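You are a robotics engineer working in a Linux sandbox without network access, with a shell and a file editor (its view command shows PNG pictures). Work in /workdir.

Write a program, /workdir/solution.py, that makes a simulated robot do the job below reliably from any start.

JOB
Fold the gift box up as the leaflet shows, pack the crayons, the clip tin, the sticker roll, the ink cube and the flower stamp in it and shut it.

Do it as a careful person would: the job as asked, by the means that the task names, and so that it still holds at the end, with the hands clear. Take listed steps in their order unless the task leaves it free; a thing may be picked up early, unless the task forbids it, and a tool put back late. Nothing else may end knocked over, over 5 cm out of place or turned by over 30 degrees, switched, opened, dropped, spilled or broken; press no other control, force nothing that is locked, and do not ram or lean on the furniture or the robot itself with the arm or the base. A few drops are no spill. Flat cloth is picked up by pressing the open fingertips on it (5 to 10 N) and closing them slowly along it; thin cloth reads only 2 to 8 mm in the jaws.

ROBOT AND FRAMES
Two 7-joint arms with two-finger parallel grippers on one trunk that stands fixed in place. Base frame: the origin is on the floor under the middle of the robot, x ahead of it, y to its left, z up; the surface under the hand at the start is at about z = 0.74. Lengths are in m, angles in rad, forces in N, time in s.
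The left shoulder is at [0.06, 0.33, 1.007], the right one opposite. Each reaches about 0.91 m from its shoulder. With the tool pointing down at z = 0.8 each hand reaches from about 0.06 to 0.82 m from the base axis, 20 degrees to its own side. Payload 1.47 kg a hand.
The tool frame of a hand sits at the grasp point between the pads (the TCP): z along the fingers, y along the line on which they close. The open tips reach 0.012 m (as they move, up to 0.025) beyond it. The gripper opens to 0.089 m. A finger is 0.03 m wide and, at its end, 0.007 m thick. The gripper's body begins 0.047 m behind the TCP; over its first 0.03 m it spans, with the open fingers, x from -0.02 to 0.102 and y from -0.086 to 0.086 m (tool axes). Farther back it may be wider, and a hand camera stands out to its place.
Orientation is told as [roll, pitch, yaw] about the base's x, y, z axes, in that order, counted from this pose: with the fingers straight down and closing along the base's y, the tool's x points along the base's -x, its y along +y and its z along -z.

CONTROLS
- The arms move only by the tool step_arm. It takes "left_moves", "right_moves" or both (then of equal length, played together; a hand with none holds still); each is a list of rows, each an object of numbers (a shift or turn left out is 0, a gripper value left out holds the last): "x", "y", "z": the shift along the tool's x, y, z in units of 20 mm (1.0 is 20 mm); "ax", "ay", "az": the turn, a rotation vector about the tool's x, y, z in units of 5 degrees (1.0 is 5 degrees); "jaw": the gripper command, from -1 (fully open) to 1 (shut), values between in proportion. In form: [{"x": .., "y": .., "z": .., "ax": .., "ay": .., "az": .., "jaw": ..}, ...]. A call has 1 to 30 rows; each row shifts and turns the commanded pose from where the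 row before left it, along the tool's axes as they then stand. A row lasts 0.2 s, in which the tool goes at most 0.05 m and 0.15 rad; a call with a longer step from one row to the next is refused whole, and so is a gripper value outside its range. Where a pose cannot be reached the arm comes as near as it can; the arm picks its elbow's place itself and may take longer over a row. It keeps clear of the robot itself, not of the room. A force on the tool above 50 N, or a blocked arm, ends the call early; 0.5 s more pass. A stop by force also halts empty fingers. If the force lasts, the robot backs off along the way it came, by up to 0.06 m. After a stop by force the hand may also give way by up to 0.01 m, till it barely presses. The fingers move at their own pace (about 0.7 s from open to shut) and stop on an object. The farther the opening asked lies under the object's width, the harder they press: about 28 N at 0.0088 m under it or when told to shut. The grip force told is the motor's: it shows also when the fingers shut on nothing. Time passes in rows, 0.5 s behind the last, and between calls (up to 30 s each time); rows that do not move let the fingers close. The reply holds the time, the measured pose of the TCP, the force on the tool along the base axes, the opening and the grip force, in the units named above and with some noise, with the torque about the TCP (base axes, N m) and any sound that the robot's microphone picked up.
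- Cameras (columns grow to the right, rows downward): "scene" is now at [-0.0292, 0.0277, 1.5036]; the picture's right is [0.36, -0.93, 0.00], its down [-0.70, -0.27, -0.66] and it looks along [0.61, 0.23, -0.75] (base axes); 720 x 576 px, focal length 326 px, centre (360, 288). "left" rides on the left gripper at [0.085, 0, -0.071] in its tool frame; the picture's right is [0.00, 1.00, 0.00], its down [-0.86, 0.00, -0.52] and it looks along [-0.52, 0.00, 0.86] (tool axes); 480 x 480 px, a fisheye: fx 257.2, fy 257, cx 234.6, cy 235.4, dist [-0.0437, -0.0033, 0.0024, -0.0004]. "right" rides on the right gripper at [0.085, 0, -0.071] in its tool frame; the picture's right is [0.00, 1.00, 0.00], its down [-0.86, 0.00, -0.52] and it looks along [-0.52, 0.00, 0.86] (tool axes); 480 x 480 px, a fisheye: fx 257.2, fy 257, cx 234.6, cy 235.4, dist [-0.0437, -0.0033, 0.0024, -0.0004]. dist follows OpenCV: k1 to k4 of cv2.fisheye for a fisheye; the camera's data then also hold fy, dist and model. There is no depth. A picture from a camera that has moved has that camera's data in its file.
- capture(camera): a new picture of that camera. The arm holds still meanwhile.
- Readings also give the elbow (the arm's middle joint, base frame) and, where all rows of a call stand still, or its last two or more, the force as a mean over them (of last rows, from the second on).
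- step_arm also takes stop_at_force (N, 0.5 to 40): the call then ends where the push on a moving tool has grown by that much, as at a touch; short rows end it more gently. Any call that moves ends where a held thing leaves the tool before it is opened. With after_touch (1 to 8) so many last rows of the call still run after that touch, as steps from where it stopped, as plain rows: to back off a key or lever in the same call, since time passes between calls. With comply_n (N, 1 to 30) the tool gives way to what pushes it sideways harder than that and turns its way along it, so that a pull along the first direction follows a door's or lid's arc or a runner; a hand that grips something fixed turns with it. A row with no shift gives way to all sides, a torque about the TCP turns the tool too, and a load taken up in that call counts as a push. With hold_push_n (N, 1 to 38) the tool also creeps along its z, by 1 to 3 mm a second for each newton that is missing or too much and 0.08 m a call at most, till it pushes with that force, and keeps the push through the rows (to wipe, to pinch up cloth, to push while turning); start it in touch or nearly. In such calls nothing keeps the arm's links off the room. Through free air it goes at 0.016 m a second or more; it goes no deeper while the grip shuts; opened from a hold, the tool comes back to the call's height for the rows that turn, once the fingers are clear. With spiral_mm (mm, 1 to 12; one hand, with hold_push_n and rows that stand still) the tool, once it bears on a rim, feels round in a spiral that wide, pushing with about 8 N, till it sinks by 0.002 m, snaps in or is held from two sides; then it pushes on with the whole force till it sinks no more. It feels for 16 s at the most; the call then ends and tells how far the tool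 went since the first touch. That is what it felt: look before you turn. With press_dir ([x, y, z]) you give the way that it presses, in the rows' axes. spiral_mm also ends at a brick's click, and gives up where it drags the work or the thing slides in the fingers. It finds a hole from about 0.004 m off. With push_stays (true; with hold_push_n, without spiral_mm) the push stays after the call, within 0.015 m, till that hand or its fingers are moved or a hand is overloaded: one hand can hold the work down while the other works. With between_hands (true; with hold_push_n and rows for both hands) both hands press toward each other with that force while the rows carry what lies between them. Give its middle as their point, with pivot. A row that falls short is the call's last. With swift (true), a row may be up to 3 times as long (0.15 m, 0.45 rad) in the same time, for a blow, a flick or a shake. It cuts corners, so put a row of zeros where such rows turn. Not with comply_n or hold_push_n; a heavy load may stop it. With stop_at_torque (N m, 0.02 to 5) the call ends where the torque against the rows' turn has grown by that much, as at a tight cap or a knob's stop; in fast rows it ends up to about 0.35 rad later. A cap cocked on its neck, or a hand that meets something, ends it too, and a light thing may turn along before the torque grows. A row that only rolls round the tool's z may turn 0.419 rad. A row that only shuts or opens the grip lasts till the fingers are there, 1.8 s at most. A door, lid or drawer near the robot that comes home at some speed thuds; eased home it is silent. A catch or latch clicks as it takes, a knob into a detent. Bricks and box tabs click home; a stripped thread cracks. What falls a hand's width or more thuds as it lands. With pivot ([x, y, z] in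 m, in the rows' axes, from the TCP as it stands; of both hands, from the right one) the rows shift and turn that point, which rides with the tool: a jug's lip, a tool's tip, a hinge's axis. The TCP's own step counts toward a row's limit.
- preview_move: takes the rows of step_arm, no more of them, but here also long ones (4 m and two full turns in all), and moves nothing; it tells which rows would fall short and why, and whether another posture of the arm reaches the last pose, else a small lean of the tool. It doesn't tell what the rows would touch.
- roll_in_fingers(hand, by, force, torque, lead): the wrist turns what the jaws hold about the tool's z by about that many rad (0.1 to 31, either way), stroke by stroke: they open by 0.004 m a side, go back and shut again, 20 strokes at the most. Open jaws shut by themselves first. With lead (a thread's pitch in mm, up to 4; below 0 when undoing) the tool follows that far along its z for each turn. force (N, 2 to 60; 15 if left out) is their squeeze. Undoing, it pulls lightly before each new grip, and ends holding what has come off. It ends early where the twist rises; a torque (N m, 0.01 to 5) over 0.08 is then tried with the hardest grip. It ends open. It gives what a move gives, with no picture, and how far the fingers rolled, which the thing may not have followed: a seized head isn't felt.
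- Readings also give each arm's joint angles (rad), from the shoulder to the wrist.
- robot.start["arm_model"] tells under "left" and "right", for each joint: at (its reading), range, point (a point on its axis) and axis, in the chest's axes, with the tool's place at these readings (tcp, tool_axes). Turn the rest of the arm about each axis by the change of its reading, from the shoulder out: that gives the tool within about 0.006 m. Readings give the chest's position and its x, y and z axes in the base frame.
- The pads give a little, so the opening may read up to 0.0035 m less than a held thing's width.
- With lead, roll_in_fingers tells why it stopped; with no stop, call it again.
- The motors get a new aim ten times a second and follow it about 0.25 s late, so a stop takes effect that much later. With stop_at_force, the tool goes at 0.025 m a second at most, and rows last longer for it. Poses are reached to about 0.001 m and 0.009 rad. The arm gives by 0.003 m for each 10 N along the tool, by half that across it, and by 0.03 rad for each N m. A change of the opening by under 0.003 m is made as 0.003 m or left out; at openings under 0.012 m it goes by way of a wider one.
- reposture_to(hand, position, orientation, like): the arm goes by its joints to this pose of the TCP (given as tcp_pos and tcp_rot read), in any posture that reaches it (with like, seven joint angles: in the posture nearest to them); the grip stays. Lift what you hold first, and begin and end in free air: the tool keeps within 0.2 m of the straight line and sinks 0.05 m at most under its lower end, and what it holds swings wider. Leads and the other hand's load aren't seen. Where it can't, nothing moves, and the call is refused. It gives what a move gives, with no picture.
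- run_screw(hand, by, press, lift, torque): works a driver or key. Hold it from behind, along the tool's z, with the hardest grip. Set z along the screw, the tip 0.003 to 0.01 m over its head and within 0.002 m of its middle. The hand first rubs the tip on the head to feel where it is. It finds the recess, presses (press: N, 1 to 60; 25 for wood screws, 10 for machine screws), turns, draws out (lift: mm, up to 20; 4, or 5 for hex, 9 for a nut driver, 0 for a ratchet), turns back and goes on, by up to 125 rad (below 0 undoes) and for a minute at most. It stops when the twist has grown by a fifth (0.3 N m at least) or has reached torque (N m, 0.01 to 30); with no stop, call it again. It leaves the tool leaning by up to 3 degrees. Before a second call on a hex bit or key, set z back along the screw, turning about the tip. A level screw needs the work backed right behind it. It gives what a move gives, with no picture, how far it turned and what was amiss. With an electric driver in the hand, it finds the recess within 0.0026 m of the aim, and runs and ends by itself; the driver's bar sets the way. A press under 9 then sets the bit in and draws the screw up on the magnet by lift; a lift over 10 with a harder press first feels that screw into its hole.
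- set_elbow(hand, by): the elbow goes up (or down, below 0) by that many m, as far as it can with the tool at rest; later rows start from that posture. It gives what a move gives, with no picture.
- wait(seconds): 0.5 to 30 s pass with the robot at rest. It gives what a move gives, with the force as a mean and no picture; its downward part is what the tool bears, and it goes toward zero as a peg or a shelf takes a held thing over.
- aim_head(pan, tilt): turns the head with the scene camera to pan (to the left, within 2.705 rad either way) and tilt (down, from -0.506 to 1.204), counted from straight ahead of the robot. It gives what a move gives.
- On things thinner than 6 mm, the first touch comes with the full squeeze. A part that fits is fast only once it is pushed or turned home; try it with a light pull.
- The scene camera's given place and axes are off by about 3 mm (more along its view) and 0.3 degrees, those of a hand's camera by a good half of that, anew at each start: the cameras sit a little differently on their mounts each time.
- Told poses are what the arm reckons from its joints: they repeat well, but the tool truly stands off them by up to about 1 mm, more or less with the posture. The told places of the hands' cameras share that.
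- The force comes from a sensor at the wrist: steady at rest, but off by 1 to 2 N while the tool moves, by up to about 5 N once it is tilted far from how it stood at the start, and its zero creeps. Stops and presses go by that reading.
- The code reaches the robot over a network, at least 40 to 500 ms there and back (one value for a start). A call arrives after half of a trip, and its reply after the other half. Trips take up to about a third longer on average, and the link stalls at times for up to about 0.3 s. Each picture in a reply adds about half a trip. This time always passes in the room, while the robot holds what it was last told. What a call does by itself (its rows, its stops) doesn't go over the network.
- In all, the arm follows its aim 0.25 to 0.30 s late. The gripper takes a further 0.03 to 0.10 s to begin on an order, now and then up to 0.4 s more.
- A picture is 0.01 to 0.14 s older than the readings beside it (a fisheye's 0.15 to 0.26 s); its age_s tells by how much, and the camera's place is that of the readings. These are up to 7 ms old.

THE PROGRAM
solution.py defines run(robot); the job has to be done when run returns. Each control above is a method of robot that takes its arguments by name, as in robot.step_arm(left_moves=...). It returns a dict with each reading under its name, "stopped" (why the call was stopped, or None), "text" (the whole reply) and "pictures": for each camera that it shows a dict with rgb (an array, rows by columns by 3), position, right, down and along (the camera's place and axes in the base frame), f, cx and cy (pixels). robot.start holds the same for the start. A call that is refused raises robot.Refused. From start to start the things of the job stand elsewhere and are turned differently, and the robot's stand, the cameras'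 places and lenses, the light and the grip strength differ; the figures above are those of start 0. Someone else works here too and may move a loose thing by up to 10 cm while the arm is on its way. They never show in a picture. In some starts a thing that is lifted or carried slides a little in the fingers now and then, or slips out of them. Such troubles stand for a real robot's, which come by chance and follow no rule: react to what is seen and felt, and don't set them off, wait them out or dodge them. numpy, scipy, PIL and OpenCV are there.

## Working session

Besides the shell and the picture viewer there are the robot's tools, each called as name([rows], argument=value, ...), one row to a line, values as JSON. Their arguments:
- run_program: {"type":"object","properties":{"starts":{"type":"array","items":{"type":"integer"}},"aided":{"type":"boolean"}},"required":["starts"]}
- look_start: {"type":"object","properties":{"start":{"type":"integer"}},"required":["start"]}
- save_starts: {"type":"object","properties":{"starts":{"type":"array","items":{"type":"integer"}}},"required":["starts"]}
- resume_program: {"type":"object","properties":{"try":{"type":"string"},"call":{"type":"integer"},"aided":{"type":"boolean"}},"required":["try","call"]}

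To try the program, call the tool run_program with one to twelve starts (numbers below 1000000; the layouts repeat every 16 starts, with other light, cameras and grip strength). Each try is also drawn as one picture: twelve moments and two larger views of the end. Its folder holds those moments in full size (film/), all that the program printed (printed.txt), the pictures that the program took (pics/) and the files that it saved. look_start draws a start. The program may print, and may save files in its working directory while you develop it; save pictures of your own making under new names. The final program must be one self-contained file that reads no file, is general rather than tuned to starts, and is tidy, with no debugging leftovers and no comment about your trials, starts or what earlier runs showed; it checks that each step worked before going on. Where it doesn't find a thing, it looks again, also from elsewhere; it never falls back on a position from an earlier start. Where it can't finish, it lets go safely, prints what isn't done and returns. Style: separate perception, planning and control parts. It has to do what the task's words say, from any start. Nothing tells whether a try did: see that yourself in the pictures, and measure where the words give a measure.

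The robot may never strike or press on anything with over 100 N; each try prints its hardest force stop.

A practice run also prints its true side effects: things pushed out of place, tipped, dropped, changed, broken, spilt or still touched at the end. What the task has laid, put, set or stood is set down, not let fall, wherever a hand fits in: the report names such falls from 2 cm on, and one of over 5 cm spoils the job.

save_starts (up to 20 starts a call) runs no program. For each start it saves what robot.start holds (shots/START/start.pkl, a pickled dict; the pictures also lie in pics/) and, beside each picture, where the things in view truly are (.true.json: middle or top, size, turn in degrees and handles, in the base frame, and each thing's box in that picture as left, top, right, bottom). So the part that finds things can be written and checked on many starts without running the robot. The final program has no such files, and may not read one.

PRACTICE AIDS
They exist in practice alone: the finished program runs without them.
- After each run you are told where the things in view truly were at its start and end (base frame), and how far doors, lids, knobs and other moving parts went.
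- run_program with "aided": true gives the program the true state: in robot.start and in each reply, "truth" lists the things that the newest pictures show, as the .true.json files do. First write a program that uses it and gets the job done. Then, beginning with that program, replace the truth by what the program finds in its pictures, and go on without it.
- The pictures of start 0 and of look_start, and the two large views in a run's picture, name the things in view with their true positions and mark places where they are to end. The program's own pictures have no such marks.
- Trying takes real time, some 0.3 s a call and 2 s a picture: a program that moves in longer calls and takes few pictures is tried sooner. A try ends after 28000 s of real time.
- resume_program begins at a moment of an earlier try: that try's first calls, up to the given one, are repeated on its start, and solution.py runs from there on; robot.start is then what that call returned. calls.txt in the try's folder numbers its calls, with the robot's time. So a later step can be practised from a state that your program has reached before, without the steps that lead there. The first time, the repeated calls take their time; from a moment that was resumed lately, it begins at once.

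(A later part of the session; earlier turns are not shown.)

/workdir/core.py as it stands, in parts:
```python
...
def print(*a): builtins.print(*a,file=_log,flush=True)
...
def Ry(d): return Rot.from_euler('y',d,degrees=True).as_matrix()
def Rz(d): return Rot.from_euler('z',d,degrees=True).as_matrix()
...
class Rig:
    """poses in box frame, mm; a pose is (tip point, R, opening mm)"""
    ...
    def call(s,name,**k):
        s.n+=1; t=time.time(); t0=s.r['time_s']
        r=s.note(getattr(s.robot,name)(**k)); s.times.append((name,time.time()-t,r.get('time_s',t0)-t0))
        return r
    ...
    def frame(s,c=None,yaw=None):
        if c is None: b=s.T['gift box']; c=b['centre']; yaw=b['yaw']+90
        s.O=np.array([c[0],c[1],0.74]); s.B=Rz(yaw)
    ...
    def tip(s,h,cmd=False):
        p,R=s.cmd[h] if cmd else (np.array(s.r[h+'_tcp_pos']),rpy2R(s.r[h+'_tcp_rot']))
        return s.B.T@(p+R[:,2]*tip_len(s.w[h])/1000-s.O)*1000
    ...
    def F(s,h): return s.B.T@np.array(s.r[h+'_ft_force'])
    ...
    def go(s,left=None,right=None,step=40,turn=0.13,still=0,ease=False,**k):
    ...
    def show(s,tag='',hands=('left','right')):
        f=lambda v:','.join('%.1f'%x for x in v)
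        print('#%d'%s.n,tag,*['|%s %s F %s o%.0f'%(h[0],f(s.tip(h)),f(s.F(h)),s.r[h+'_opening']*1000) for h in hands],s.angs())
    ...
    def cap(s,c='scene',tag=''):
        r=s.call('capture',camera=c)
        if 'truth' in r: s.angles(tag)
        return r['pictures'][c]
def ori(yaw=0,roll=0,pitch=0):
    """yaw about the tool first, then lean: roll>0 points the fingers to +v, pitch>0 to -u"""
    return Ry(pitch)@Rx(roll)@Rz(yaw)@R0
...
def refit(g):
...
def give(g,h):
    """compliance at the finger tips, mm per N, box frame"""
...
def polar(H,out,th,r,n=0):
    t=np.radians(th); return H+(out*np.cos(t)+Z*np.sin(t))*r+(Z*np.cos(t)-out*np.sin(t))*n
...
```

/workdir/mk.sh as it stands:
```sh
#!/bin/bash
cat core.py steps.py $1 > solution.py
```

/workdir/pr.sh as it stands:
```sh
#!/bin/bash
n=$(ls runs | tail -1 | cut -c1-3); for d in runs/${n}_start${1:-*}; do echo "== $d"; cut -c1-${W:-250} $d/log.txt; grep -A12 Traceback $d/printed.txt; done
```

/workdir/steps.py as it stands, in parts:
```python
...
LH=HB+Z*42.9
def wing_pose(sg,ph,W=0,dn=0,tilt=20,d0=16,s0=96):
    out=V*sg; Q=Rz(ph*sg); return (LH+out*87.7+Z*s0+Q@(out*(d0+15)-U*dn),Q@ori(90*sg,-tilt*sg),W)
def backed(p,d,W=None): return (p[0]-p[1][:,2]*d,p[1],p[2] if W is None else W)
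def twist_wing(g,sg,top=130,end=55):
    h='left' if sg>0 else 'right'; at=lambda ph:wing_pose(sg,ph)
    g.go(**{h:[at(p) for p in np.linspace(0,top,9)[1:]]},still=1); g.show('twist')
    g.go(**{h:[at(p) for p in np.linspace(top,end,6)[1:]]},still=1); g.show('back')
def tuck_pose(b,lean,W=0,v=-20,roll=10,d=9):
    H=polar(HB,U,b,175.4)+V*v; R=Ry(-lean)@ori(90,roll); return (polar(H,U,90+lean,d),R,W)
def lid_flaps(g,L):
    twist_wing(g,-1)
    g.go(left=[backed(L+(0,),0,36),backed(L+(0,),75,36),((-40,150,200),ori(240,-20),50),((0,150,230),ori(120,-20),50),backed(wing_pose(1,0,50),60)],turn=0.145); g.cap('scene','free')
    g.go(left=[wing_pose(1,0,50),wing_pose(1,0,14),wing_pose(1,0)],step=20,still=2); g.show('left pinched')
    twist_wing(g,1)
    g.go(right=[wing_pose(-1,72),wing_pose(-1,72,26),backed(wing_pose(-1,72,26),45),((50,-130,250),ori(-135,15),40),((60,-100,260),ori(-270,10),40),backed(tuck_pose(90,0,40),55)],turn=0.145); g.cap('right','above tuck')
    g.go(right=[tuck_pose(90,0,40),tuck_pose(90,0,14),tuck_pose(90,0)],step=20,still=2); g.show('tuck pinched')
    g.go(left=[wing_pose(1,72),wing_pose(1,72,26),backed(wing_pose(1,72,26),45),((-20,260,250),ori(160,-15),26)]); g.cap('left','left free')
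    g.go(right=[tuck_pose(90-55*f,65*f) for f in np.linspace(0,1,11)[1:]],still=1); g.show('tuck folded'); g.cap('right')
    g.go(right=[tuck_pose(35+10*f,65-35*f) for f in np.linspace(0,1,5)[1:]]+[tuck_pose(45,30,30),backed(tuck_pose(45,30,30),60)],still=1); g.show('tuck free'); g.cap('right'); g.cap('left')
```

View /workdir/tmp/s.png

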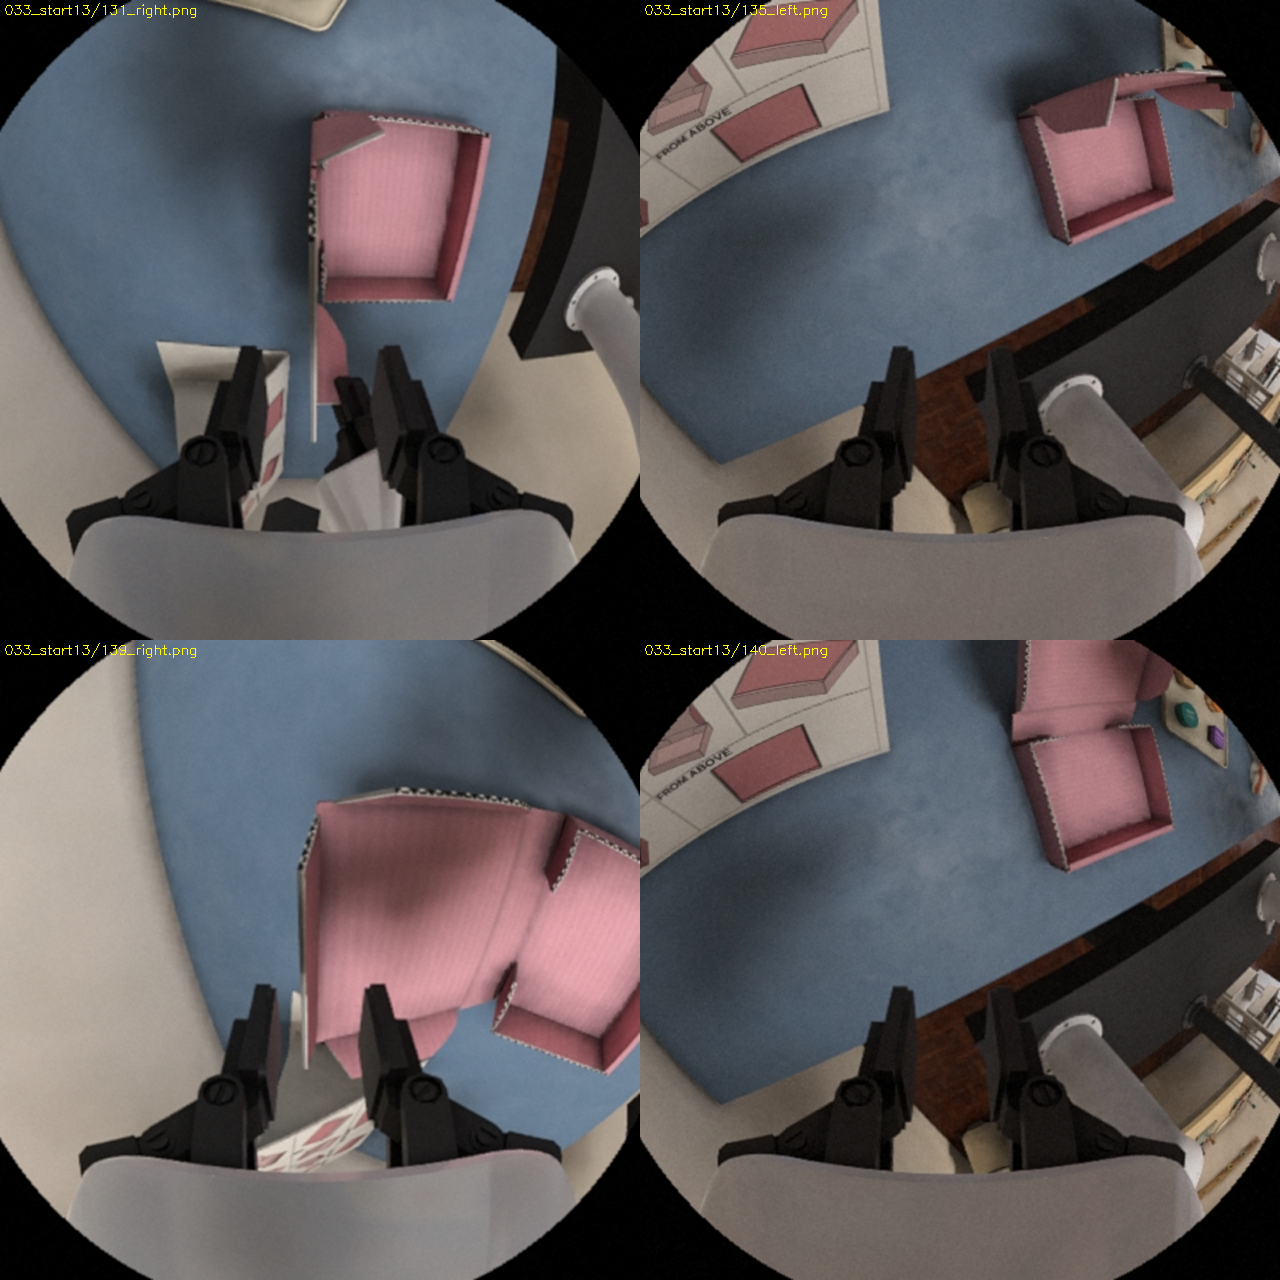

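```bash
cd /workdir; python3 - <<'E'
import json,glob
t=json.load(open(sorted(glob.glob('shots/13/pics/*scene*.true.json'))[0]))
t=t['things'] if isinstance(t,dict) else t
for x in t[:8]: print(x)
E
cat >> steps.py <<'E'
SPOTS={'crayons':(-24,40,90,38),'clip tin':(-28,-42,0,46),'sticker roll':(32,51,0,40),'ink cube':(32,-4,0,34),'flower stamp':(32,-55,0,32)}
def pack(g):
    y0=np.degrees(np.arctan2(g.B[1,0],g.B[0,0]))
    for n,(u,v,yaw,W) in SPOTS.items():
        t=g.T[n]; p=g.B.T@(np.array(t['centre'])-g.O)*1000; a=t['yaw']-y0
        if n=='crayons': a=(a-90+90)%180-90+90
        elif n in('clip tin','sticker roll'): a=0
        else: a=(a+45)%90-45
        if n=='crayons': a-=180; yaw-=180
        R=ori(a); p[2]=9.5
        g.go(right=[(p+Z*70,R,W+18)],turn=0.145); g.go(right=(p,),ease=True); g.go(right=[(p,R,W+2),(p,R,W-9)],still=2); g.show(n,['right'])
        q=np.array([u,v,9.0]); g.go(right=[(p+Z*62,),(q+Z*62,ori(yaw))],still=2); g.show('carried',['right'])
        g.go(right=(q,),ease=True,still=1); g.show('down',['right']); g.go(right=[(q,None,W+6),(q,None,W+6),(q+Z*65,)])
def lid_point(b,l,s,n=0): return polar(polar(HB,U,b,42.9),U,b+l,s,n)
def push_shut(g):
    R=ori(0,12); v=-V*35; Lq=(np.array([-73-15.5,50,14]),ori(0,-15),0)
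    g.go(left=[backed(Lq,80)],right=((235,-35,215),R,0),turn=0.145); g.go(left=Lq,right=((235,-35,100),R,0),ease=True)
    def at(a):
        if a<=90: e=lid_point(a,0,132.5,-1.4); return (e+v+U*15-Z*22,R,0)
        e=lid_point(90,a-90,105,-1.4); return (e+v+U*15+Z*2,R,0)
    g.go(right=[at(a) for a in np.arange(45,91,5)],step=20,still=1); g.show('upright')
    for As in ((95,100,105),(110,115),(120,),(125,),(130,),(135,),(140,),(145,),(150,),(155,),(160,),(165,),(170,),(175,),(180,)):
        g.go(right=[at(a) for a in As],step=15,still=1); g.show('lid %d'%As[-1])
        if np.linalg.norm(g.F('right'))>14: break
    g.cap('right'); g.cap('left')
E
cat > e13.py <<'E'
def run(robot):
    g=Rig(robot); g.cap('scene'); g.frame(); refit(g); g.go(right=((20,-170,200),ori(0),60),turn=0.145); g.cap('right'); refit(g)
    pack(g); g.cap('right'); refit(g); push_shut(g)
E
./mk.sh e13.py
```

```text
{'name': 'gift box', 'centre': [0.464, 0.218, 0.741], 'size': [0.183, 0.143, 0.003], 'yaw': -97.0, 'tilt': 0, 'foot_top_z': [0.74, 0.743], 'box': [240, 283, 318, 333]}
{'name': 'crayons', 'centre': [0.618, -0.143, 0.753], 'size': [0.07, 0.038, 0.018], 'yaw': -122.0, 'tilt': 0, 'foot_top_z': [0.744, 0.762], 'box': [394, 252, 421, 273]}
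{'name': 'gift box inside', 'top': [0.466, 0.218, 0.743], 'size': [0.156, 0.106], 'yaw': -97.0}
{'name': 'clip tin', 'centre': [0.506, -0.033, 0.753], 'size': [0.046, 0.046, 0.018], 'yaw': -108.0, 'tilt': 0, 'foot_top_z': [0.744, 0.762], 'box': [363, 285, 380, 301]}
{'name': 'sticker roll', 'centre': [0.53, -0.148, 0.753], 'size': [0.04, 0.038, 0.019], 'yaw': -118.0, 'tilt': 0, 'foot_top_z': [0.744, 0.763], 'box': [404, 278, 419, 293]}
{'name': 'ink cube', 'centre': [0.464, -0.113, 0.753], 'size': [0.034, 0.034, 0.019], 'yaw': -124.0, 'tilt': 0, 'foot_top_z': [0.744, 0.763], 'box': [392, 297, 410, 314]}
{'name': 'flower stamp', 'centre': [0.572, -0.068, 0.754], 'size': [0.032, 0.032, 0.02], 'yaw': -110.0, 'tilt': 0, 'foot_top_z': [0.744, 0.764], 'box': [376, 267, 390, 281]}
{'name': 'gift box front wall', 'centre': [0.372, 0.229, 0.741], 'moves': 'turns', 'axis': [0.11, 0.99, 0.0], 'pivot': [0.393, 0.226, 0.741], 'now': -0.0, 'shut_open': [90.0, 0.0], 'box': [233, 326, 308, 349]}
```

resume_program(try="033_start13", call=106, aided=true)

```text
start 13: the program crashed; ended at 381 s after 36 calls; force stops 0; side effects: none; picture: runs/034_start13/film.png
truly, at the start (base frame, m): gift box middle [0.464, 0.218, 0.741], turned -97.0 degrees; crayons middle [0.618, -0.143, 0.753], turned -122.0 degrees; gift box inside top [0.466, 0.218, 0.743], turned -97.0 degrees; clip tin middle [0.506, -0.033, 0.753], turned -108.0 degrees; sticker roll middle [0.53, -0.148, 0.753], turned -118.0 degrees; ink cube middle [0.464, -0.113, 0.753], turned -124.0 degrees; flower stamp middle [0.572, -0.068, 0.754], turned -110.0 degrees; gift box front wall middle [0.372, 0.229, 0.741], turned to -0.0 degrees (shut 90.0, open 0.0); gift box left side middle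 [0.477, 0.331, 0.741], turned to 0.0 degrees (shut 90.0, open 0.0); gift box wall top middle [0.347, 0.232, 0.741], turned to -0.0 degrees (shut 90.0, open 0.0); gift box back wall middle [0.557, 0.208, 0.741], turned to -0.0 degrees (shut 90.0, open 0.0); gift box inner wall middle [0.323, 0.234, 0.741], turned to 0.0 degrees (shut 90.0, open 0.0); gift box left front ear middle [0.382, 0.341, 0.741], turned to -0.0 degrees (shut 90.0, open 0.0); gift box right side middle [0.451, 0.106, 0.741], turned to 0.0 degrees (shut 90.0, open 0.0); gift box left back ear middle [0.569, 0.32, 0.741], turned to 0.0 degrees (shut 90.0, open 0.0); gift box right front ear middle [0.357, 0.117, 0.741], turned to -0.0 degrees (shut 90.0, open 0.0)
truly, at the end (base frame, m): gift box middle [0.429, 0.199, 0.741], turned -92.0 degrees; crayons middle [0.406, 0.241, 0.752], turned -92.0 degrees; gift box inside top [0.431, 0.199, 0.743], turned -92.0 degrees; clip tin middle [0.401, 0.158, 0.752], turned -107.0 degrees; sticker roll middle [0.593, -0.115, 0.753], turned -116.0 degrees; ink cube middle [0.462, 0.196, 0.752], turned -92.0 degrees; flower stamp middle [0.461, 0.144, 0.753], turned -92.0 degrees; gift box lid flap middle [0.623, 0.193, 0.879], turned to 64.6 degrees (shut 90.0, open 0.0); gift box right lid wing middle [0.569, 0.101, 0.829], turned to 67.2 degrees (shut 90.0, open 0.0); gift box lid middle [0.58, 0.194, 0.817], turned to 0.6 degrees (shut 90.0, open 0.0); gift box left front ear middle [0.363, 0.266, 0.763], turned to 89.5 degrees (shut 90.0, open 0.0); gift box left side middle [0.432, 0.29, 0.763], turned to 89.4 degrees (shut 90.0, open 0.0); gift box wall top middle [0.36, 0.201, 0.785], turned to 82.0 degrees (shut 90.0, open 0.0); gift box inner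 wall middle [0.364, 0.201, 0.764], turned to 96.9 degrees (shut 90.0, open 0.0); gift box front wall middle [0.357, 0.201, 0.763], turned to 89.4 degrees (shut 90.0, open 0.0); gift box left lid wing middle [0.575, 0.287, 0.83], turned to 67.4 degrees (shut 90.0, open 0.0)
truly, parts that move: gift box front wall turns from 90 (shut) to 0 (open) degrees: -0 at the start, -0 to 90.1 on the way, 89.4 at the end; gift box left side turns from 90 (shut) to 0 (open) degrees: 0 at the start, 0 to 89.5 on the way, 89.4 at the end; gift box wall top turns from 90 (shut) to 0 (open) degrees: -0 at the start, -0 to 82 on the way, 82 at the end; gift box back wall turns from 90 (shut) to 0 (open) degrees: -0 at the start, -0 to 83.1 on the way, 43 at the end; gift box inner wall turns from 90 (shut) to 0 (open) degrees: 0 at the start, 0 to 98.6 on the way, 96.9 at the end; gift box left front ear turns from 90 (shut) to 0 (open) degrees: -0 at the start, -0 to 89.7 on the way, 89.5 at the end; gift box right side turns from 90 (shut) to 0 (open) degrees: 0 at the start, 0 to 88.8 on the way, 88.7 at the end; gift box left back ear turns from 90 (shut) to 0 (open) degrees: 0 at the start, 0 to 89.6 on the way, 89.2 at the end
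Traceback (most recent call last):
  File "solution.py", line 388, in run
    pack(g); g.cap('right'); refit(g); push_shut(g)
                                       ~~~~~~~~~^^^
  File "solution.py", line 377, in push_shut
    g.go(left=[backed(Lq,80)],right=((235,-35,215),R,0),turn=0.145); g.go(left=Lq,right=((235,-35,100),R,0),ease=True)
    ~~~~^^^^^^^^^^^^^^^^^^^^^^^^^^^^^^^^^^^^^^^^^^^^^^^^^^^^^^^^^^^
  File "solution.py", line 97, in go
    if 'out of reach' in r['text'] and s.strict: print(r['left_joint angles'],r['right_joint angles']); raise RuntimeError('reach')
                                                                                                        ^^^^^^^^^^^^^^^^^^^^^^^^^^^
RuntimeError: reach
```

```bash
cd /workdir; W=200 ./pr.sh | sed 's/ SL=[0-9]*//; s/ e[LR][BF]=[0-9]*//g'
```

```text
== runs/034_start13
#1  | B=43 SR=89 lid flap=65 wL=67 wR=67 box 429,199,1 y-2 t0
#4  | B=43 F=89 I=97 SR=89 T=82 lid flap=65 wR=67 box 0,0,1 y-2 t0
#7 crayons |r 197.7,-336.7,8.2 F 0.3,0.4,-0.2 o38 | SR=89 wL=67 wR=67 box 0,0,1 y-2 t0
#8 carried |r -24.3,40.3,72.6 F 0.1,0.3,-0.2 o38 | B=43 F=89 I=97 SR=89 T=82 box 0,0,1 y-2 t0
#9 down |r -24.0,40.5,10.5 F 0.2,0.3,-0.1 o38 | B=43 F=89 I=97 SR=89 T=82 box 0,0,1 y-2 t0
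#13 clip tin |r 82.1,-230.0,10.2 F 0.2,0.3,-0.4 o45 | B=43 I=97 SR=89 T=82 lid flap=65 wR=67 box 0,0,1 y-2 t0
#14 carried |r -28.1,-41.3,71.7 F 0.3,0.2,-0.2 o45 | B=43 F=89 I=97 SR=89 T=82 box 0,0,1 y-2 t0
#15 down |r -27.9,-41.5,10.6 F 0.2,0.5,-0.3 o45 | B=43 F=89 I=97 SR=89 T=82 box 0,0,1 y-2 t0
#19 sticker roll |r 110.3,-342.8,9.9 F 0.2,0.1,0.1 o31 | SR=89 wL=67 wR=67 box 0,0,1 y-2 t0
#20 carried |r 32.2,51.5,72.4 F 0.2,0.3,0.1 o31 | B=43 F=89 I=97 T=82 wL=67 box 0,0,1 y-2 t0
#21 down |r 32.7,52.0,10.4 F 0.2,0.3,0.1 o31 | B=43 F=89 I=97 T=82 wL=67 box 0,0,1 y-2 t0
#25 ink cube |r 43.3,-309.8,10.9 F 0.3,0.2,0.0 o34 | B=43 SR=89 wL=67 wR=67 box 0,0,1 y-2 t0
#26 carried |r 32.0,-3.3,73.4 F 0.3,0.3,-0.2 o34 | B=43 F=89 I=97 SR=89 T=82 box 0,0,1 y-2 t0
#27 down |r 32.0,-2.9,11.0 F 0.2,0.3,-0.2 o34 | B=43 F=89 I=97 SR=89 T=82 box 0,0,1 y-2 t0
#31 flower stamp |r 149.9,-262.2,9.9 F 0.3,0.3,0.1 o32 | B=43 SR=89 lid flap=65 wL=67 wR=67 box 0,0,1 y-2 t0
#32 carried |r 32.0,-54.0,72.3 F 0.3,0.0,-0.1 o32 | B=43 F=89 I=97 SR=89 T=82 wR=67 box 0,0,1 y-2 t0
#33 down |r 31.9,-54.2,10.2 F 0.3,0.2,0.1 o32 | B=43 F=89 I=97 SR=89 T=82 wR=67 box 0,0,1 y-2 t0
#35  | B=43 F=89 I=97 SR=89 T=82 wR=67 box 0,0,1 y-2 t0
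   !! 36 left off by 64.1 ['right hand out of reach, approached as far as the arm can: row 15 (row 15: the arm is stretched; short by 0.006 m and 0.0 rad)']
   !! 36 right off by 66.3 ['right hand out of reach, approached as far as the arm can: row 15 (row 15: the arm is stretched; short by 0.006 m and 0.0 rad)']
[1.271, -1.522, -1.185, 2.609, -1.023, 1.539, -1.686] [0.627, 1.141, 0.271, 0.38, -0.131, 1.522, -2.379]
Traceback (most recent call last):
  File "solution.py", line 388, in run
    pack(g); g.cap('right'); refit(g); push_shut(g)
                                       ~~~~~~~~~^^^
  File "solution.py", line 377, in push_shut
    g.go(left=[backed(Lq,80)],right=((235,-35,215),R,0),turn=0.145); g.go(left=Lq,right=((235,-35,100),R,0),ease=True)
    ~~~~^^^^^^^^^^^^^^^^^^^^^^^^^^^^^^^^^^^^^^^^^^^^^^^^^^^^^^^^^^^
  File "solution.py", line 97, in go
    if 'out of reach' in r['text'] and s.strict: print(r['left_joint angles'],r['right_joint angles']); raise RuntimeError('reach')
```

```bash
cd /workdir; tail -3 runs/034_start13/calls.txt; python3 - <<'E'
s=open('steps.py').read()
i=s.index("def push_shut")
s=s[:i]+'''def push_shut(g):
    R=ori(180,-10); v=V*35; Rq=(np.array([-73-15.5,-50,14]),ori(0,15),0)
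    g.go(right=[((-60,-70,110),),backed(Rq,80)]); g.go(left=((225,35,215),R,0),turn=0.145); g.go(right=Rq,left=((225,35,100),R,0),ease=True)
    def at(a):
        if a<=90: e=lid_point(a,0,132.5,-1.4); return (e+v+U*15-Z*22,R,0)
        e=lid_point(90,a-90,105,-1.4); return (e+v+U*15+Z*2,R,0)
    g.go(left=[at(a) for a in np.arange(45,91,5)],step=20,still=1); g.show('upright')
    for As in ((95,100,105),(110,115),(120,),(125,),(130,),(135,),(140,),(145,),(150,),(155,),(160,),(165,),(170,),(175,),(180,)):
        g.go(left=[at(a) for a in As],step=15,still=1); g.show('lid %d'%As[-1])
        if np.linalg.norm(g.F('left'))>14: break
    g.cap('right'); g.cap('left')
'''
open('steps.py','w').write(s)
E
cat > e13.py <<'E'
def run(robot):
    g=Rig(robot); g.cap('scene'); g.frame(); refit(g); push_shut(g)
E
./mk.sh e13.py; sed -i 's#cut -c1-${W:-250} $d/log.txt#sed "${S:-}" $d/log.txt | cut -c1-${W:-250}#; s#grep -A12 Traceback $d/printed.txt#grep -A30 Traceback $d/printed.txt | grep -v "^ *[~^]*$" | tail -7 | cut -c1-160#' pr.sh
```

```text
140 375.1 s step_arm
141 375.6 s capture
142 380.5 s step_arm
```

resume_program(try="034_start13", call=141, aided=true)

```text
start 13: the program ran to its end; ended at 405 s after 16 calls; force stops 0; side effects: swap lid is still touched; swap flap is still touched; picture: runs/035_start13/film.png
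truly, at the start (base frame, m): gift box middle [0.464, 0.218, 0.741], turned -97.0 degrees; crayons middle [0.618, -0.143, 0.753], turned -122.0 degrees; gift box inside top [0.466, 0.218, 0.743], turned -97.0 degrees; clip tin middle [0.506, -0.033, 0.753], turned -108.0 degrees; sticker roll middle [0.53, -0.148, 0.753], turned -118.0 degrees; ink cube middle [0.464, -0.113, 0.753], turned -124.0 degrees; flower stamp middle [0.572, -0.068, 0.754], turned -110.0 degrees; gift box front wall middle [0.372, 0.229, 0.741], turned to -0.0 degrees (shut 90.0, open 0.0); gift box left side middle [0.477, 0.331, 0.741], turned to 0.0 degrees (shut 90.0, open 0.0); gift box wall top middle [0.347, 0.232, 0.741], turned to -0.0 degrees (shut 90.0, open 0.0); gift box back wall middle [0.557, 0.208, 0.741], turned to -0.0 degrees (shut 90.0, open 0.0); gift box inner wall middle [0.323, 0.234, 0.741], turned to 0.0 degrees (shut 90.0, open 0.0); gift box left front ear middle [0.382, 0.341, 0.741], turned to -0.0 degrees (shut 90.0, open 0.0); gift box right side middle [0.451, 0.106, 0.741], turned to 0.0 degrees (shut 90.0, open 0.0); gift box left back ear middle [0.569, 0.32, 0.741], turned to 0.0 degrees (shut 90.0, open 0.0); gift box right front ear middle [0.357, 0.117, 0.741], turned to -0.0 degrees (shut 90.0, open 0.0)
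truly, at the end (base frame, m): gift box middle [0.422, 0.21, 0.741], turned -77.0 degrees; crayons middle [0.389, 0.246, 0.752], turned -78.0 degrees; gift box inside top [0.424, 0.211, 0.743], turned -77.0 degrees; sticker roll middle [0.593, -0.115, 0.753], turned -116.0 degrees; ink cube middle [0.454, 0.215, 0.752], turned -78.0 degrees; flower stamp middle [0.466, 0.164, 0.753], turned -77.0 degrees; gift box lid middle [0.443, 0.215, 0.83], turned to 46.3 degrees (shut 90.0, open 0.0); gift box front wall middle [0.352, 0.194, 0.763], turned to 89.4 degrees (shut 90.0, open 0.0); gift box wall top middle [0.355, 0.195, 0.785], turned to 82.0 degrees (shut 90.0, open 0.0); gift box lid flap middle [0.381, 0.201, 0.882], turned to 18.9 degrees (shut 90.0, open 0.0); gift box left lid wing middle [0.412, 0.306, 0.822], turned to 56.0 degrees (shut 90.0, open 0.0); gift box back wall middle [0.491, 0.226, 0.763], turned to 90.9 degrees (shut 90.0, open 0.0); gift box right lid wing middle [0.454, 0.119, 0.822], turned to 56.2 degrees (shut 90.0, open 0.0); gift box left back ear middle [0.471, 0.291, 0.763], turned to 97.2 degrees (shut 90.0, open 0.0); gift box left side middle [0.402, 0.3, 0.763], turned to 88.4 degrees (shut 90.0, open 0.0); gift box right back ear middle [0.5, 0.158, 0.764], turned to 96.9 degrees (shut 90.0, open 0.0)
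truly, parts that move: gift box front wall turns from 90 (shut) to 0 (open) degrees: -0 at the start, -0 to 89.4 on the way, 89.4 at the end; gift box left side turns from 90 (shut) to 0 (open) degrees: 0 at the start, 0 to 89.4 on the way, 88.4 at the end; gift box wall top turns from 90 (shut) to 0 (open) degrees: -0 at the start, -0 to 82 on the way, 82 at the end; gift box back wall turns from 90 (shut) to 0 (open) degrees: -0 at the start, -0 to 90.9 on the way, 90.9 at the end; gift box inner wall turns from 90 (shut) to 0 (open) degrees: 0 at the start, 0 to 96.9 on the way, 96.9 at the end; gift box left front ear turns from 90 (shut) to 0 (open) degrees: -0 at the start, -0 to -0 on the way, -0 at the end; gift box right side turns from 90 (shut) to 0 (open) degrees: 0 at the start, 0 to 88.7 on the way, 88.3 at the end; gift box left back ear turns from 90 (shut) to 0 (open) degrees: 0 at the start, 0 to 97.2 on the way, 97.2 at the end
```

```bash
cd /workdir; S='s/ e[LR][BF]=[0-9]*//g; s/ [FIT]=[0-9]*//g' ./pr.sh
```

```text
== runs/035_start13
#1  | B=43 SR=89 wR=67 box 429,199,1 y-2 t0
#5 upright |l 88.0,34.9,154.8 F 0.4,-0.3,0.2 o0 |r -88.0,-49.8,14.3 F -0.0,0.3,0.2 o0 | Lid=6 SR=89 lid flap=64 wL=67 wR=67 box -1,1,1 y0 t0
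#6 lid 105 |l 61.4,34.9,148.3 F 1.2,0.0,0.3 o0 |r -88.4,-49.8,14.2 F -0.8,0.3,0.0 o0 | B=91 Lid=11 SR=89 lid flap=64 wL=67 wR=67 box -3,2,2 y2 t0
#7 lid 115 |l 43.5,35.4,142.7 F 1.1,0.7,0.7 o0 |r -88.2,-49.9,14.3 F -0.7,-0.2,0.3 o0 | B=91 Lid=20 SR=89 lid flap=64 wL=67 wR=67 box -4,4,2 y3 t0
#8 lid 120 |l 35.3,35.5,138.6 F 1.1,0.3,0.9 o0 |r -88.2,-49.7,14.4 F -0.7,0.2,0.2 o0 | B=91 Lid=24 SR=89 lid flap=64 wL=67 wR=67 box -6,5,2 y5 t0
#9 lid 125 |l 28.1,35.1,133.9 F 0.7,0.0,0.6 o0 |r -88.1,-49.8,14.3 F -0.7,0.4,0.4 o0 | B=91 Lid=29 SR=89 lid flap=64 wL=67 wR=67 box -6,5,1 y5 t0
#10 lid 130 |l 20.5,34.7,128.5 F 0.5,-0.2,1.3 o0 |r -88.0,-50.0,14.2 F -0.3,-0.1,0.1 o0 | B=91 Lid=33 SR=89 lid flap=64 wL=67 wR=67 box -6,6,1 y7 t0
#11 lid 135 |l 14.1,36.0,123.1 F 1.4,0.6,2.9 o0 |r -88.0,-50.0,14.2 F -0.5,-1.1,-0.5 o0 | B=91 Lid=37 SR=89 lid flap=55 wL=67 wR=67 box -8,8,1 y9 t0
#12 lid 140 |l 9.4,36.1,117.8 F 2.3,2.9,4.3 o0 |r -88.8,-50.5,13.3 F -1.6,-2.1,-1.1 o0 | B=91 Lid=41 SR=89 lid flap=42 wL=67 wR=67 box -8,10,1 y11 t0
#13 lid 145 |l 5.6,36.2,114.0 F 4.0,3.2,10.7 o0 |r -89.0,-50.9,12.9 F -2.1,-2.7,-1.6 o0 | B=91 Lid=44 SR=89 lid flap=31 wL=66 wR=66 box -7,11,1 y13 t0
#14 lid 150 |l 4.5,36.2,112.1 F 6.4,2.9,21.2 o0 |r -89.2,-51.1,12.8 F -2.9,-3.3,-1.5 o0 | B=91 Lid=45 SR=88 lid flap=26 wL=62 wR=62 box -7,11,1 y13 t0
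#15  | B=91 Lid=45 SR=88 lid flap=24 wL=60 wR=60 box -7,11,1 y13 t0
#16  | B=91 Lid=46 SR=88 lid flap=21 wL=58 wR=58 box -7,11,1 y13 t0
```

```bash
cd /workdir; python3 - <<'E'
s=open('steps.py').read()
i=s.index("def lid_flaps"); j=s.index("SPOTS=")
s=s[:i]+'''def crimp_pose(sg,ph,W=None,c=25,tilt=20,s0=94):
    out=V*sg; Q=Rz((ph/2-90)*sg); k=np.radians(90-ph/2)
    return (LH+out*87.7+Z*s0+Q@out*(14-c*np.cos(k)),Q@ori(90,-tilt*sg),2*(c*np.sin(k)+1.4*np.cos(k)) if W is None else W)
def crimp_wing(g,sg,gap=0):
    h='left' if sg>0 else 'right'; p=wing_pose(sg,70,26); q=crimp_pose(sg,60,76); up=lambda p:(p[0]+Z*36+V*sg*14,)+p[1:]
    g.go(**{h:[wing_pose(sg,70),p,backed(p,38),up(q)]},turn=0.145); g.go(**{h:[q]},step=20,still=1); g.show('around')
    g.go(**{h:[crimp_pose(sg,ph) for ph in (65,80,95,110,125,140,152)]+[crimp_pose(sg,170,gap)]},step=15,still=3); g.show('crimped')
def uncrimp(g,sg):
    h='left' if sg>0 else 'right'; q=crimp_pose(sg,80,60)
    g.go(**{h:[crimp_pose(sg,ph) for ph in (140,110,85)]+[q,(q[0]+Z*36+V*sg*25,)+q[1:]]},step=20,still=1); g.show('uncrimped')
def lid_flaps(g,L):
    twist_wing(g,-1,125)
    g.go(left=[backed(L+(0,),0,36),backed(L+(0,),75,36),((-40,150,200),ori(240,-20),50),((0,150,230),ori(120,-20),50),backed(wing_pose(1,0,50),60)],turn=0.145)
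    g.go(left=[wing_pose(1,0,50),wing_pose(1,0,14),wing_pose(1,0)],step=20,still=2); g.show('left pinched')
    crimp_wing(g,-1); g.cap('scene')
    twist_wing(g,1,125,70); crimp_wing(g,1); uncrimp(g,-1)
    g.go(right=[((60,-125,250),ori(90,15),40),backed(tuck_pose(90,0,40,-45,20),55)],turn=0.145); g.cap('right','above tuck')
    g.go(right=[tuck_pose(90,0,W,-45,20) for W in (40,14,0)],step=20,still=2); g.show('tuck pinched')
    uncrimp(g,1); g.go(left=((-20,260,250),ori(160,-15),26)); g.cap('left','left free')
    tp=lambda b,lean,W=0:tuck_pose(b,lean,W,-45,20)
    g.go(right=[tp(90-50*f,55*f) for f in np.linspace(0,1,11)[1:]],still=1); g.show('tuck folded')
    g.go(right=[tp(40+5*f,55-40*f) for f in np.linspace(0,1,5)[1:]]+[tp(45,15,30),backed(tp(45,15,30),60)],still=1); g.show('tuck free'); g.cap('right')
'''+s[j:]
i=s.index("def push_shut")
s=s[:i]+'''def push_shut(g,lean=28,roll=15):
    Rr=Ry(-lean)@ori(90,roll); y=Rr[:,1]*np.sign(Rr[0,1]); q=np.array([-61,-30,46.5+15*np.sin(np.radians(roll))+4])-y*7.5
    R=ori(180,-15); v=V*30
    g.go(right=[((-40,-70,200),),(q-Rr[:,2]*60,Rr,0)],left=((225,30,215),R,0),turn=0.145); g.go(right=(q,),left=((225,30,100),R,0),ease=True)
    g.go(right=(q-Z*8,),stop_at_force=3); g.show('touch'); q=g.tip('right'); C=give(g,'right')
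    g.go(right=(q-C@(Z*10),),step=3,still=1); g.show('held')
    def at(a):
        if a<=90: e=lid_point(a,0,132.5,-1.4); return (e+v+U*15-Z*22,R,0)
        e=lid_point(90,a-90,np.interp(a,[130,170],[105,80]),-1.4); return (e+v+U*15+Z*2,R,0)
    g.go(left=[at(a) for a in np.arange(45,91,5)],step=20,still=1); g.show('upright')
    for As in ((95,100,105,110,115,120,125,130),(135,140),(145,150),(155,),(160,),(165,),(170,),(174,)):
        g.go(left=[at(a) for a in As],step=15,still=1); g.show('lid %d'%As[-1])
        if np.linalg.norm(g.F('left'))>14: return
    g.go(right=[(q+Z*3-U*3,),(q-Rr[:,2]*50-U*30-V*50,)]); g.cap('right')
    for d in (0,3,6,9):
        p=at(180); g.go(left=(p[0]-Z*d,),step=5,still=1); g.show('press')
    g.go(left=(p[0]+Z*15,),step=5,still=1); g.show('lifted'); g.go(left=(p[0]+Z*150+V*100,)); g.cap('right'); g.call('wait',seconds=10); g.cap('right'); g.cap('scene')
'''
open('steps.py','w').write(s)
E
cat > e12.py <<'E'
def run(robot):
    g=Rig(robot); g.cap('scene'); g.frame((0.4335,0.1995),-2.3); g.w['left']=0; g.w['right']=0
    L=(np.array([-68.35,48,19]),ori(-90,-22))
    lid_flaps(g,L); g.go(right=((20,-170,200),ori(0),60),turn=0.145); g.cap('scene'); refit(g); push_shut(g)
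E
./mk.sh e12.py
```

```text
(no output)
```

resume_program(try="032_start13", call=87, aided=true)

```text
start 13: the program crashed; ended at 324 s after 28 calls; force stops 0; side effects: none; picture: runs/036_start13/film.png
truly, at the start (base frame, m): gift box middle [0.464, 0.218, 0.741], turned -97.0 degrees; crayons middle [0.618, -0.143, 0.753], turned -122.0 degrees; gift box inside top [0.466, 0.218, 0.743], turned -97.0 degrees; clip tin middle [0.506, -0.033, 0.753], turned -108.0 degrees; sticker roll middle [0.53, -0.148, 0.753], turned -118.0 degrees; ink cube middle [0.464, -0.113, 0.753], turned -124.0 degrees; flower stamp middle [0.572, -0.068, 0.754], turned -110.0 degrees; gift box front wall middle [0.372, 0.229, 0.741], turned to -0.0 degrees (shut 90.0, open 0.0); gift box left side middle [0.477, 0.331, 0.741], turned to 0.0 degrees (shut 90.0, open 0.0); gift box wall top middle [0.347, 0.232, 0.741], turned to -0.0 degrees (shut 90.0, open 0.0); gift box back wall middle [0.557, 0.208, 0.741], turned to -0.0 degrees (shut 90.0, open 0.0); gift box inner wall middle [0.323, 0.234, 0.741], turned to 0.0 degrees (shut 90.0, open 0.0); gift box left front ear middle [0.382, 0.341, 0.741], turned to -0.0 degrees (shut 90.0, open 0.0); gift box right side middle [0.451, 0.106, 0.741], turned to 0.0 degrees (shut 90.0, open 0.0); gift box left back ear middle [0.569, 0.32, 0.741], turned to 0.0 degrees (shut 90.0, open 0.0); gift box right front ear middle [0.357, 0.117, 0.741], turned to -0.0 degrees (shut 90.0, open 0.0)
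truly, at the end (base frame, m): gift box middle [0.662, 0.158, 0.741], turned 19.0 degrees; crayons middle [0.618, -0.143, 0.753], turned -122.0 degrees; gift box inside top [0.662, 0.16, 0.743], turned 19.0 degrees; clip tin middle [0.506, -0.033, 0.753], turned -108.0 degrees; sticker roll middle [0.53, -0.148, 0.753], turned -118.0 degrees; ink cube middle [0.464, -0.113, 0.753], turned -124.0 degrees; flower stamp middle [0.572, -0.068, 0.754], turned -110.0 degrees; gift box lid flap middle [0.602, 0.332, 0.895], turned to -1.4 degrees (shut 90.0, open 0.0); gift box wall top middle [0.685, 0.093, 0.785], turned to 82.1 degrees (shut 90.0, open 0.0); gift box left front ear middle [0.624, 0.072, 0.763], turned to 89.5 degrees (shut 90.0, open 0.0); gift box left side middle [0.576, 0.128, 0.763], turned to 89.4 degrees (shut 90.0, open 0.0); gift box inner wall middle [0.684, 0.097, 0.764], turned to 96.8 degrees (shut 90.0, open 0.0); gift box front wall middle [0.686, 0.09, 0.763], turned to 89.4 degrees (shut 90.0, open 0.0); gift box left lid wing middle [0.518, 0.258, 0.826], turned to 1.5 degrees (shut 90.0, open 0.0); gift box left back ear middle [0.576, 0.2, 0.763], turned to 89.3 degrees (shut 90.0, open 0.0); gift box lid middle [0.616, 0.291, 0.824], turned to 23.5 degrees (shut 90.0, open 0.0)
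truly, parts that move: gift box front wall turns from 90 (shut) to 0 (open) degrees: -0 at the start, -0 to 90.4 on the way, 89.4 at the end; gift box left side turns from 90 (shut) to 0 (open) degrees: 0 at the start, 0 to 89.5 on the way, 89.4 at the end; gift box wall top turns from 90 (shut) to 0 (open) degrees: -0 at the start, -0 to 82.1 on the way, 82.1 at the end; gift box back wall turns from 90 (shut) to 0 (open) degrees: -0 at the start, -0 to 82.4 on the way, 35.6 at the end; gift box inner wall turns from 90 (shut) to 0 (open) degrees: 0 at the start, 0 to 98.6 on the way, 96.8 at the end; gift box left front ear turns from 90 (shut) to 0 (open) degrees: -0 at the start, -0 to 89.8 on the way, 89.5 at the end; gift box right side turns from 90 (shut) to 0 (open) degrees: 0 at the start, 0 to 88.8 on the way, 88.8 at the end; gift box left back ear turns from 90 (shut) to 0 (open) degrees: 0 at the start, 0 to 89.6 on the way, 89.3 at the end
Traceback (most recent call last):
  File "solution.py", line 407, in run
    lid_flaps(g,L); g.go(right=((20,-170,200),ori(0),60),turn=0.145); g.cap('scene'); refit(g); push_shut(g)
                                                                                                ~~~~~~~~~^^^
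  File "solution.py", line 390, in push_shut
    g.go(right=[((-40,-70,200),),(q-Rr[:,2]*60,Rr,0)],left=((225,30,215),R,0),turn=0.145); g.go(right=(q,),left=((225,30,100),R,0),ease=True)
    ~~~~^^^^^^^^^^^^^^^^^^^^^^^^^^^^^^^^^^^^^^^^^^^^^^^^^^^^^^^^^^^^^^^^^^^^^^^^^^^^^^^^^
  File "solution.py", line 97, in go
    if 'out of reach' in r['text'] and s.strict: print(r['left_joint angles'],r['right_joint angles']); raise RuntimeError('reach')
                                                                                                        ^^^^^^^^^^^^^^^^^^^^^^^^^^^
RuntimeError: reach
```

```bash
cd /workdir; S='s/ e[LR][BF]=[0-9]*//g; s/ [FIT]=[0-9]*//g' ./pr.sh
```

```text
== runs/036_start13
#1  | Lid=3 SL=90 box 435,200,2 y-2 t1
#2 twist |l -68.4,47.3,18.8 F -1.7,0.4,5.9 o10 |r 45.6,-69.2,140.1 F 1.5,-1.1,0.1 o3 | SL=90 wR=124 box 1,-0,2 y-2 t1
#3 back |l -68.1,47.6,18.8 F -2.3,0.8,6.5 o10 |r 45.7,-104.2,140.4 F 1.9,-0.2,0.1 o3 | SL=90 wR=56 box 1,1,3 y-2 t1
#5 left pinched |l 69.7,119.6,139.3 F -0.6,0.2,-0.3 o3 |r 45.7,-105.1,141.3 F 0.5,0.4,0.2 o3 | B=82 Lid=6 SL=90 SR=89 wR=56 box -6,0,3 y-2 t1
#7 around |l 67.5,125.4,134.5 F -3.9,11.1,-0.9 o3 |r 84.6,-94.5,148.0 F 5.1,-12.2,11.8 o76 | Lid=61 SL=90 SR=89 wL=-23 wR=64 box 0,-19,21 y22 t10
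#8 crimped |l 70.0,119.6,140.1 F 0.2,0.3,1.7 o3 |r 70.5,-76.4,138.8 F 0.2,0.2,0.2 o0 | B=45 Lid=47 SL=90 SR=89 wL=-18 wR=64 box 2,-16,9 y17 t5
#9  | B=45 Lid=47 SL=90 SR=89 wL=-18 wR=64 box 2,-16,9 y17 t5
#10 twist |l 45.4,70.2,139.1 F -0.3,-0.1,1.5 o3 |r 70.5,-76.5,138.7 F 0.2,0.4,0.3 o0 | B=48 Lid=41 SL=90 wL=9 box 186,29,8 y114 t4
#11 back |l 41.1,99.0,138.5 F -0.3,0.7,0.9 o3 |r 70.5,-76.5,138.7 F 0.3,0.5,0.4 o0 | Lid=40 SL=90 wL=-12 box 139,-16,7 y81 t3
#13 around |l 70.9,89.7,136.6 F 0.2,-0.4,0.3 o76 |r 70.3,-76.4,138.7 F 0.1,0.4,0.2 o0 | B=40 Lid=30 SL=90 box 151,-31,1 y85 t0
#14 crimped |l 69.3,77.9,136.8 F -0.7,0.2,0.1 o0 |r 70.2,-76.3,138.7 F 0.3,0.4,0.1 o0 | B=37 Lid=24 SL=90 wL=2 wR=64 box 224,-29,4 y110 t2
#15 uncrimped |l 69.4,77.8,136.7 F -0.6,0.2,0.3 o0 |r 69.8,-110.5,175.0 F -0.0,0.3,0.2 o60 | B=36 Lid=24 SL=89 wL=2 wR=64 box 225,-29,4 y110 t2
#17 above tuck | B=36 Lid=24 SL=89 wL=2 wR=64 box 226,-29,4 y110 t2
#18 tuck pinched |l 69.3,77.9,136.7 F -0.2,-0.0,0.2 o0 |r 71.8,-44.1,186.4 F -0.1,0.4,0.2 o0 | B=36 Lid=24 SL=89 wR=64 box 226,-29,4 y110 t2
#19 uncrimped |l 68.1,112.2,172.4 F -0.0,0.1,-0.4 o60 |r 71.8,-44.1,186.4 F 0.1,0.6,0.2 o0 | B=36 Lid=24 SL=89 wR=64 box 230,-32,1 y109 t0
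#21 left free | B=36 Lid=24 SL=89 box 230,-32,1 y109 t0
#22 tuck folded |l -23.0,260.2,248.5 F 0.3,-0.1,0.0 o26 |r 197.7,-43.3,118.2 F 0.8,0.5,-0.4 o0 | B=36 Lid=24 SL=89 box 230,-32,1 y109 t0
#23 tuck free |l -23.0,260.1,248.5 F -0.0,0.3,-0.1 o26 |r 178.5,-64.1,188.7 F 0.5,0.6,0.1 o30 | Lid=24 SL=89 box 230,-32,1 y109 t0
#24  | Lid=24 SL=89 box 230,-32,1 y109 t0
#27  | SL=89 box 230,-32,1 y109 t0
   !! 28 left off by 73.8 ['right hand out of reach, approached as far as the arm can: row 10 (row 10: the arm is stretched; short by 0.014 m and 0.0 rad)']
   !! 28 right off by 149.2 ['right hand out of reach, approached as far as the arm can: row 10 (row 10: the arm is stretched; short by 0.014 m and 0.0 rad)']
[0.852, -0.36, -0.956, 2.206, -0.262, 1.023, 0.993] [0.56, 1.101, 0.485, 0.394, -0.426, 1.691, -2.361]
  File "solution.py", line 407, in run
    lid_flaps(g,L); g.go(right=((20,-170,200),ori(0),60),turn=0.145); g.cap('scene'); refit(g); push_shut(g)
  File "solution.py", line 390, in push_shut
    g.go(right=[((-40,-70,200),),(q-Rr[:,2]*60,Rr,0)],left=((225,30,215),R,0),turn=0.145); g.go(right=(q,),left=((225,30,100),R,0),ease=True)
  File "solution.py", line 97, in go
    if 'out of reach' in r['text'] and s.strict: print(r['left_joint angles'],r['right_joint angles']); raise RuntimeError('reach')
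RuntimeError: reach
```

```bash
cd /workdir; python3 - <<'E'
s=open('steps.py').read()
i=s.index("def lid_flaps"); j=s.index("SPOTS=")
s=s[:i]+'''def bear(g,h,f=5):
    g.go(**{h:(g.tip(h,1)-give(g,h)@(Z*f),)},step=3)
def take_tuck(g,sg,via):
    h='left' if sg>0 else 'right'; tp=lambda W:tuck_pose(90,0,W,50*sg,-22*sg,sg)
    g.go(**{h:via+[backed(tp(50),50)]},turn=0.145); g.go(**{h:[tp(50),tp(14),tp(0)]},step=20,still=2); bear(g,h); g.show('tuck held')
    return tp(0)
def lid_flaps(g,L):
    wp=lambda W,d0=-15,dn=0:wing_pose(-1,0,W,dn,d0=d0)
    g.go(right=[wp(89,16,43),wp(40,-15,18.6),wp(14,-15,5),wp(0)],step=20,still=2); bear(g,'right'); g.show('lid held')
    T=take_tuck(g,1,[backed(L+(0,),0,36),backed(L+(0,),75,36),((-40,130,210),ori(270,-22),50)])
    g.go(right=[wp(0),wp(20),wp(20,16),wp(0,16)],step=20,still=2); g.show('wing')
    twist_wing(g,-1,125,70); crimp_wing(g,-1); uncrimp(g,-1); g.cap('right')
    take_tuck(g,-1,[((60,-115,225),ori(90,22),50)])
    g.go(left=[T,backed(T,0,30),backed(T,50,30),((50,135,250),ori(180,-20),40),backed(wing_pose(1,0,40),60)],turn=0.145)
    g.go(left=[wing_pose(1,0,40),wing_pose(1,0,14),wing_pose(1,0)],step=20,still=2); g.show('left pinched')
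    twist_wing(g,1,125,70); crimp_wing(g,1); uncrimp(g,1); g.go(left=((-20,240,250),ori(160,-15),26),turn=0.145); g.cap('left','left free')
    tp=lambda b,lean,W=0:tuck_pose(b,lean,W,-50,22)
    g.go(right=[tp(90-50*f,55*f) for f in np.linspace(0,1,11)[1:]],still=1); g.show('tuck folded')
    g.go(right=[tp(40+5*f,55-40*f) for f in np.linspace(0,1,5)[1:]]+[tp(45,15,30),backed(tp(45,15,30),60)],still=1); g.show('tuck free'); g.cap('right')
'''+s[j:]
s=s.replace("def tuck_pose(b,lean,W=0,v=-20,roll=10,d=9):\n    H=polar(HB,U,b,175.4)+V*v; R=Ry(-lean)@ori(90,roll)","def tuck_pose(b,lean,W=0,v=-20,roll=10,sg=-1,d=12):\n    H=polar(HB,U,b,175.4)+V*v; R=Ry(-lean)@ori(-90*sg,roll)")
open('steps.py','w').write(s)
E
sed -i "s/; g.w\['right'\]=0//" e12.py; ./mk.sh e12.py
```

```text
(no output)
```

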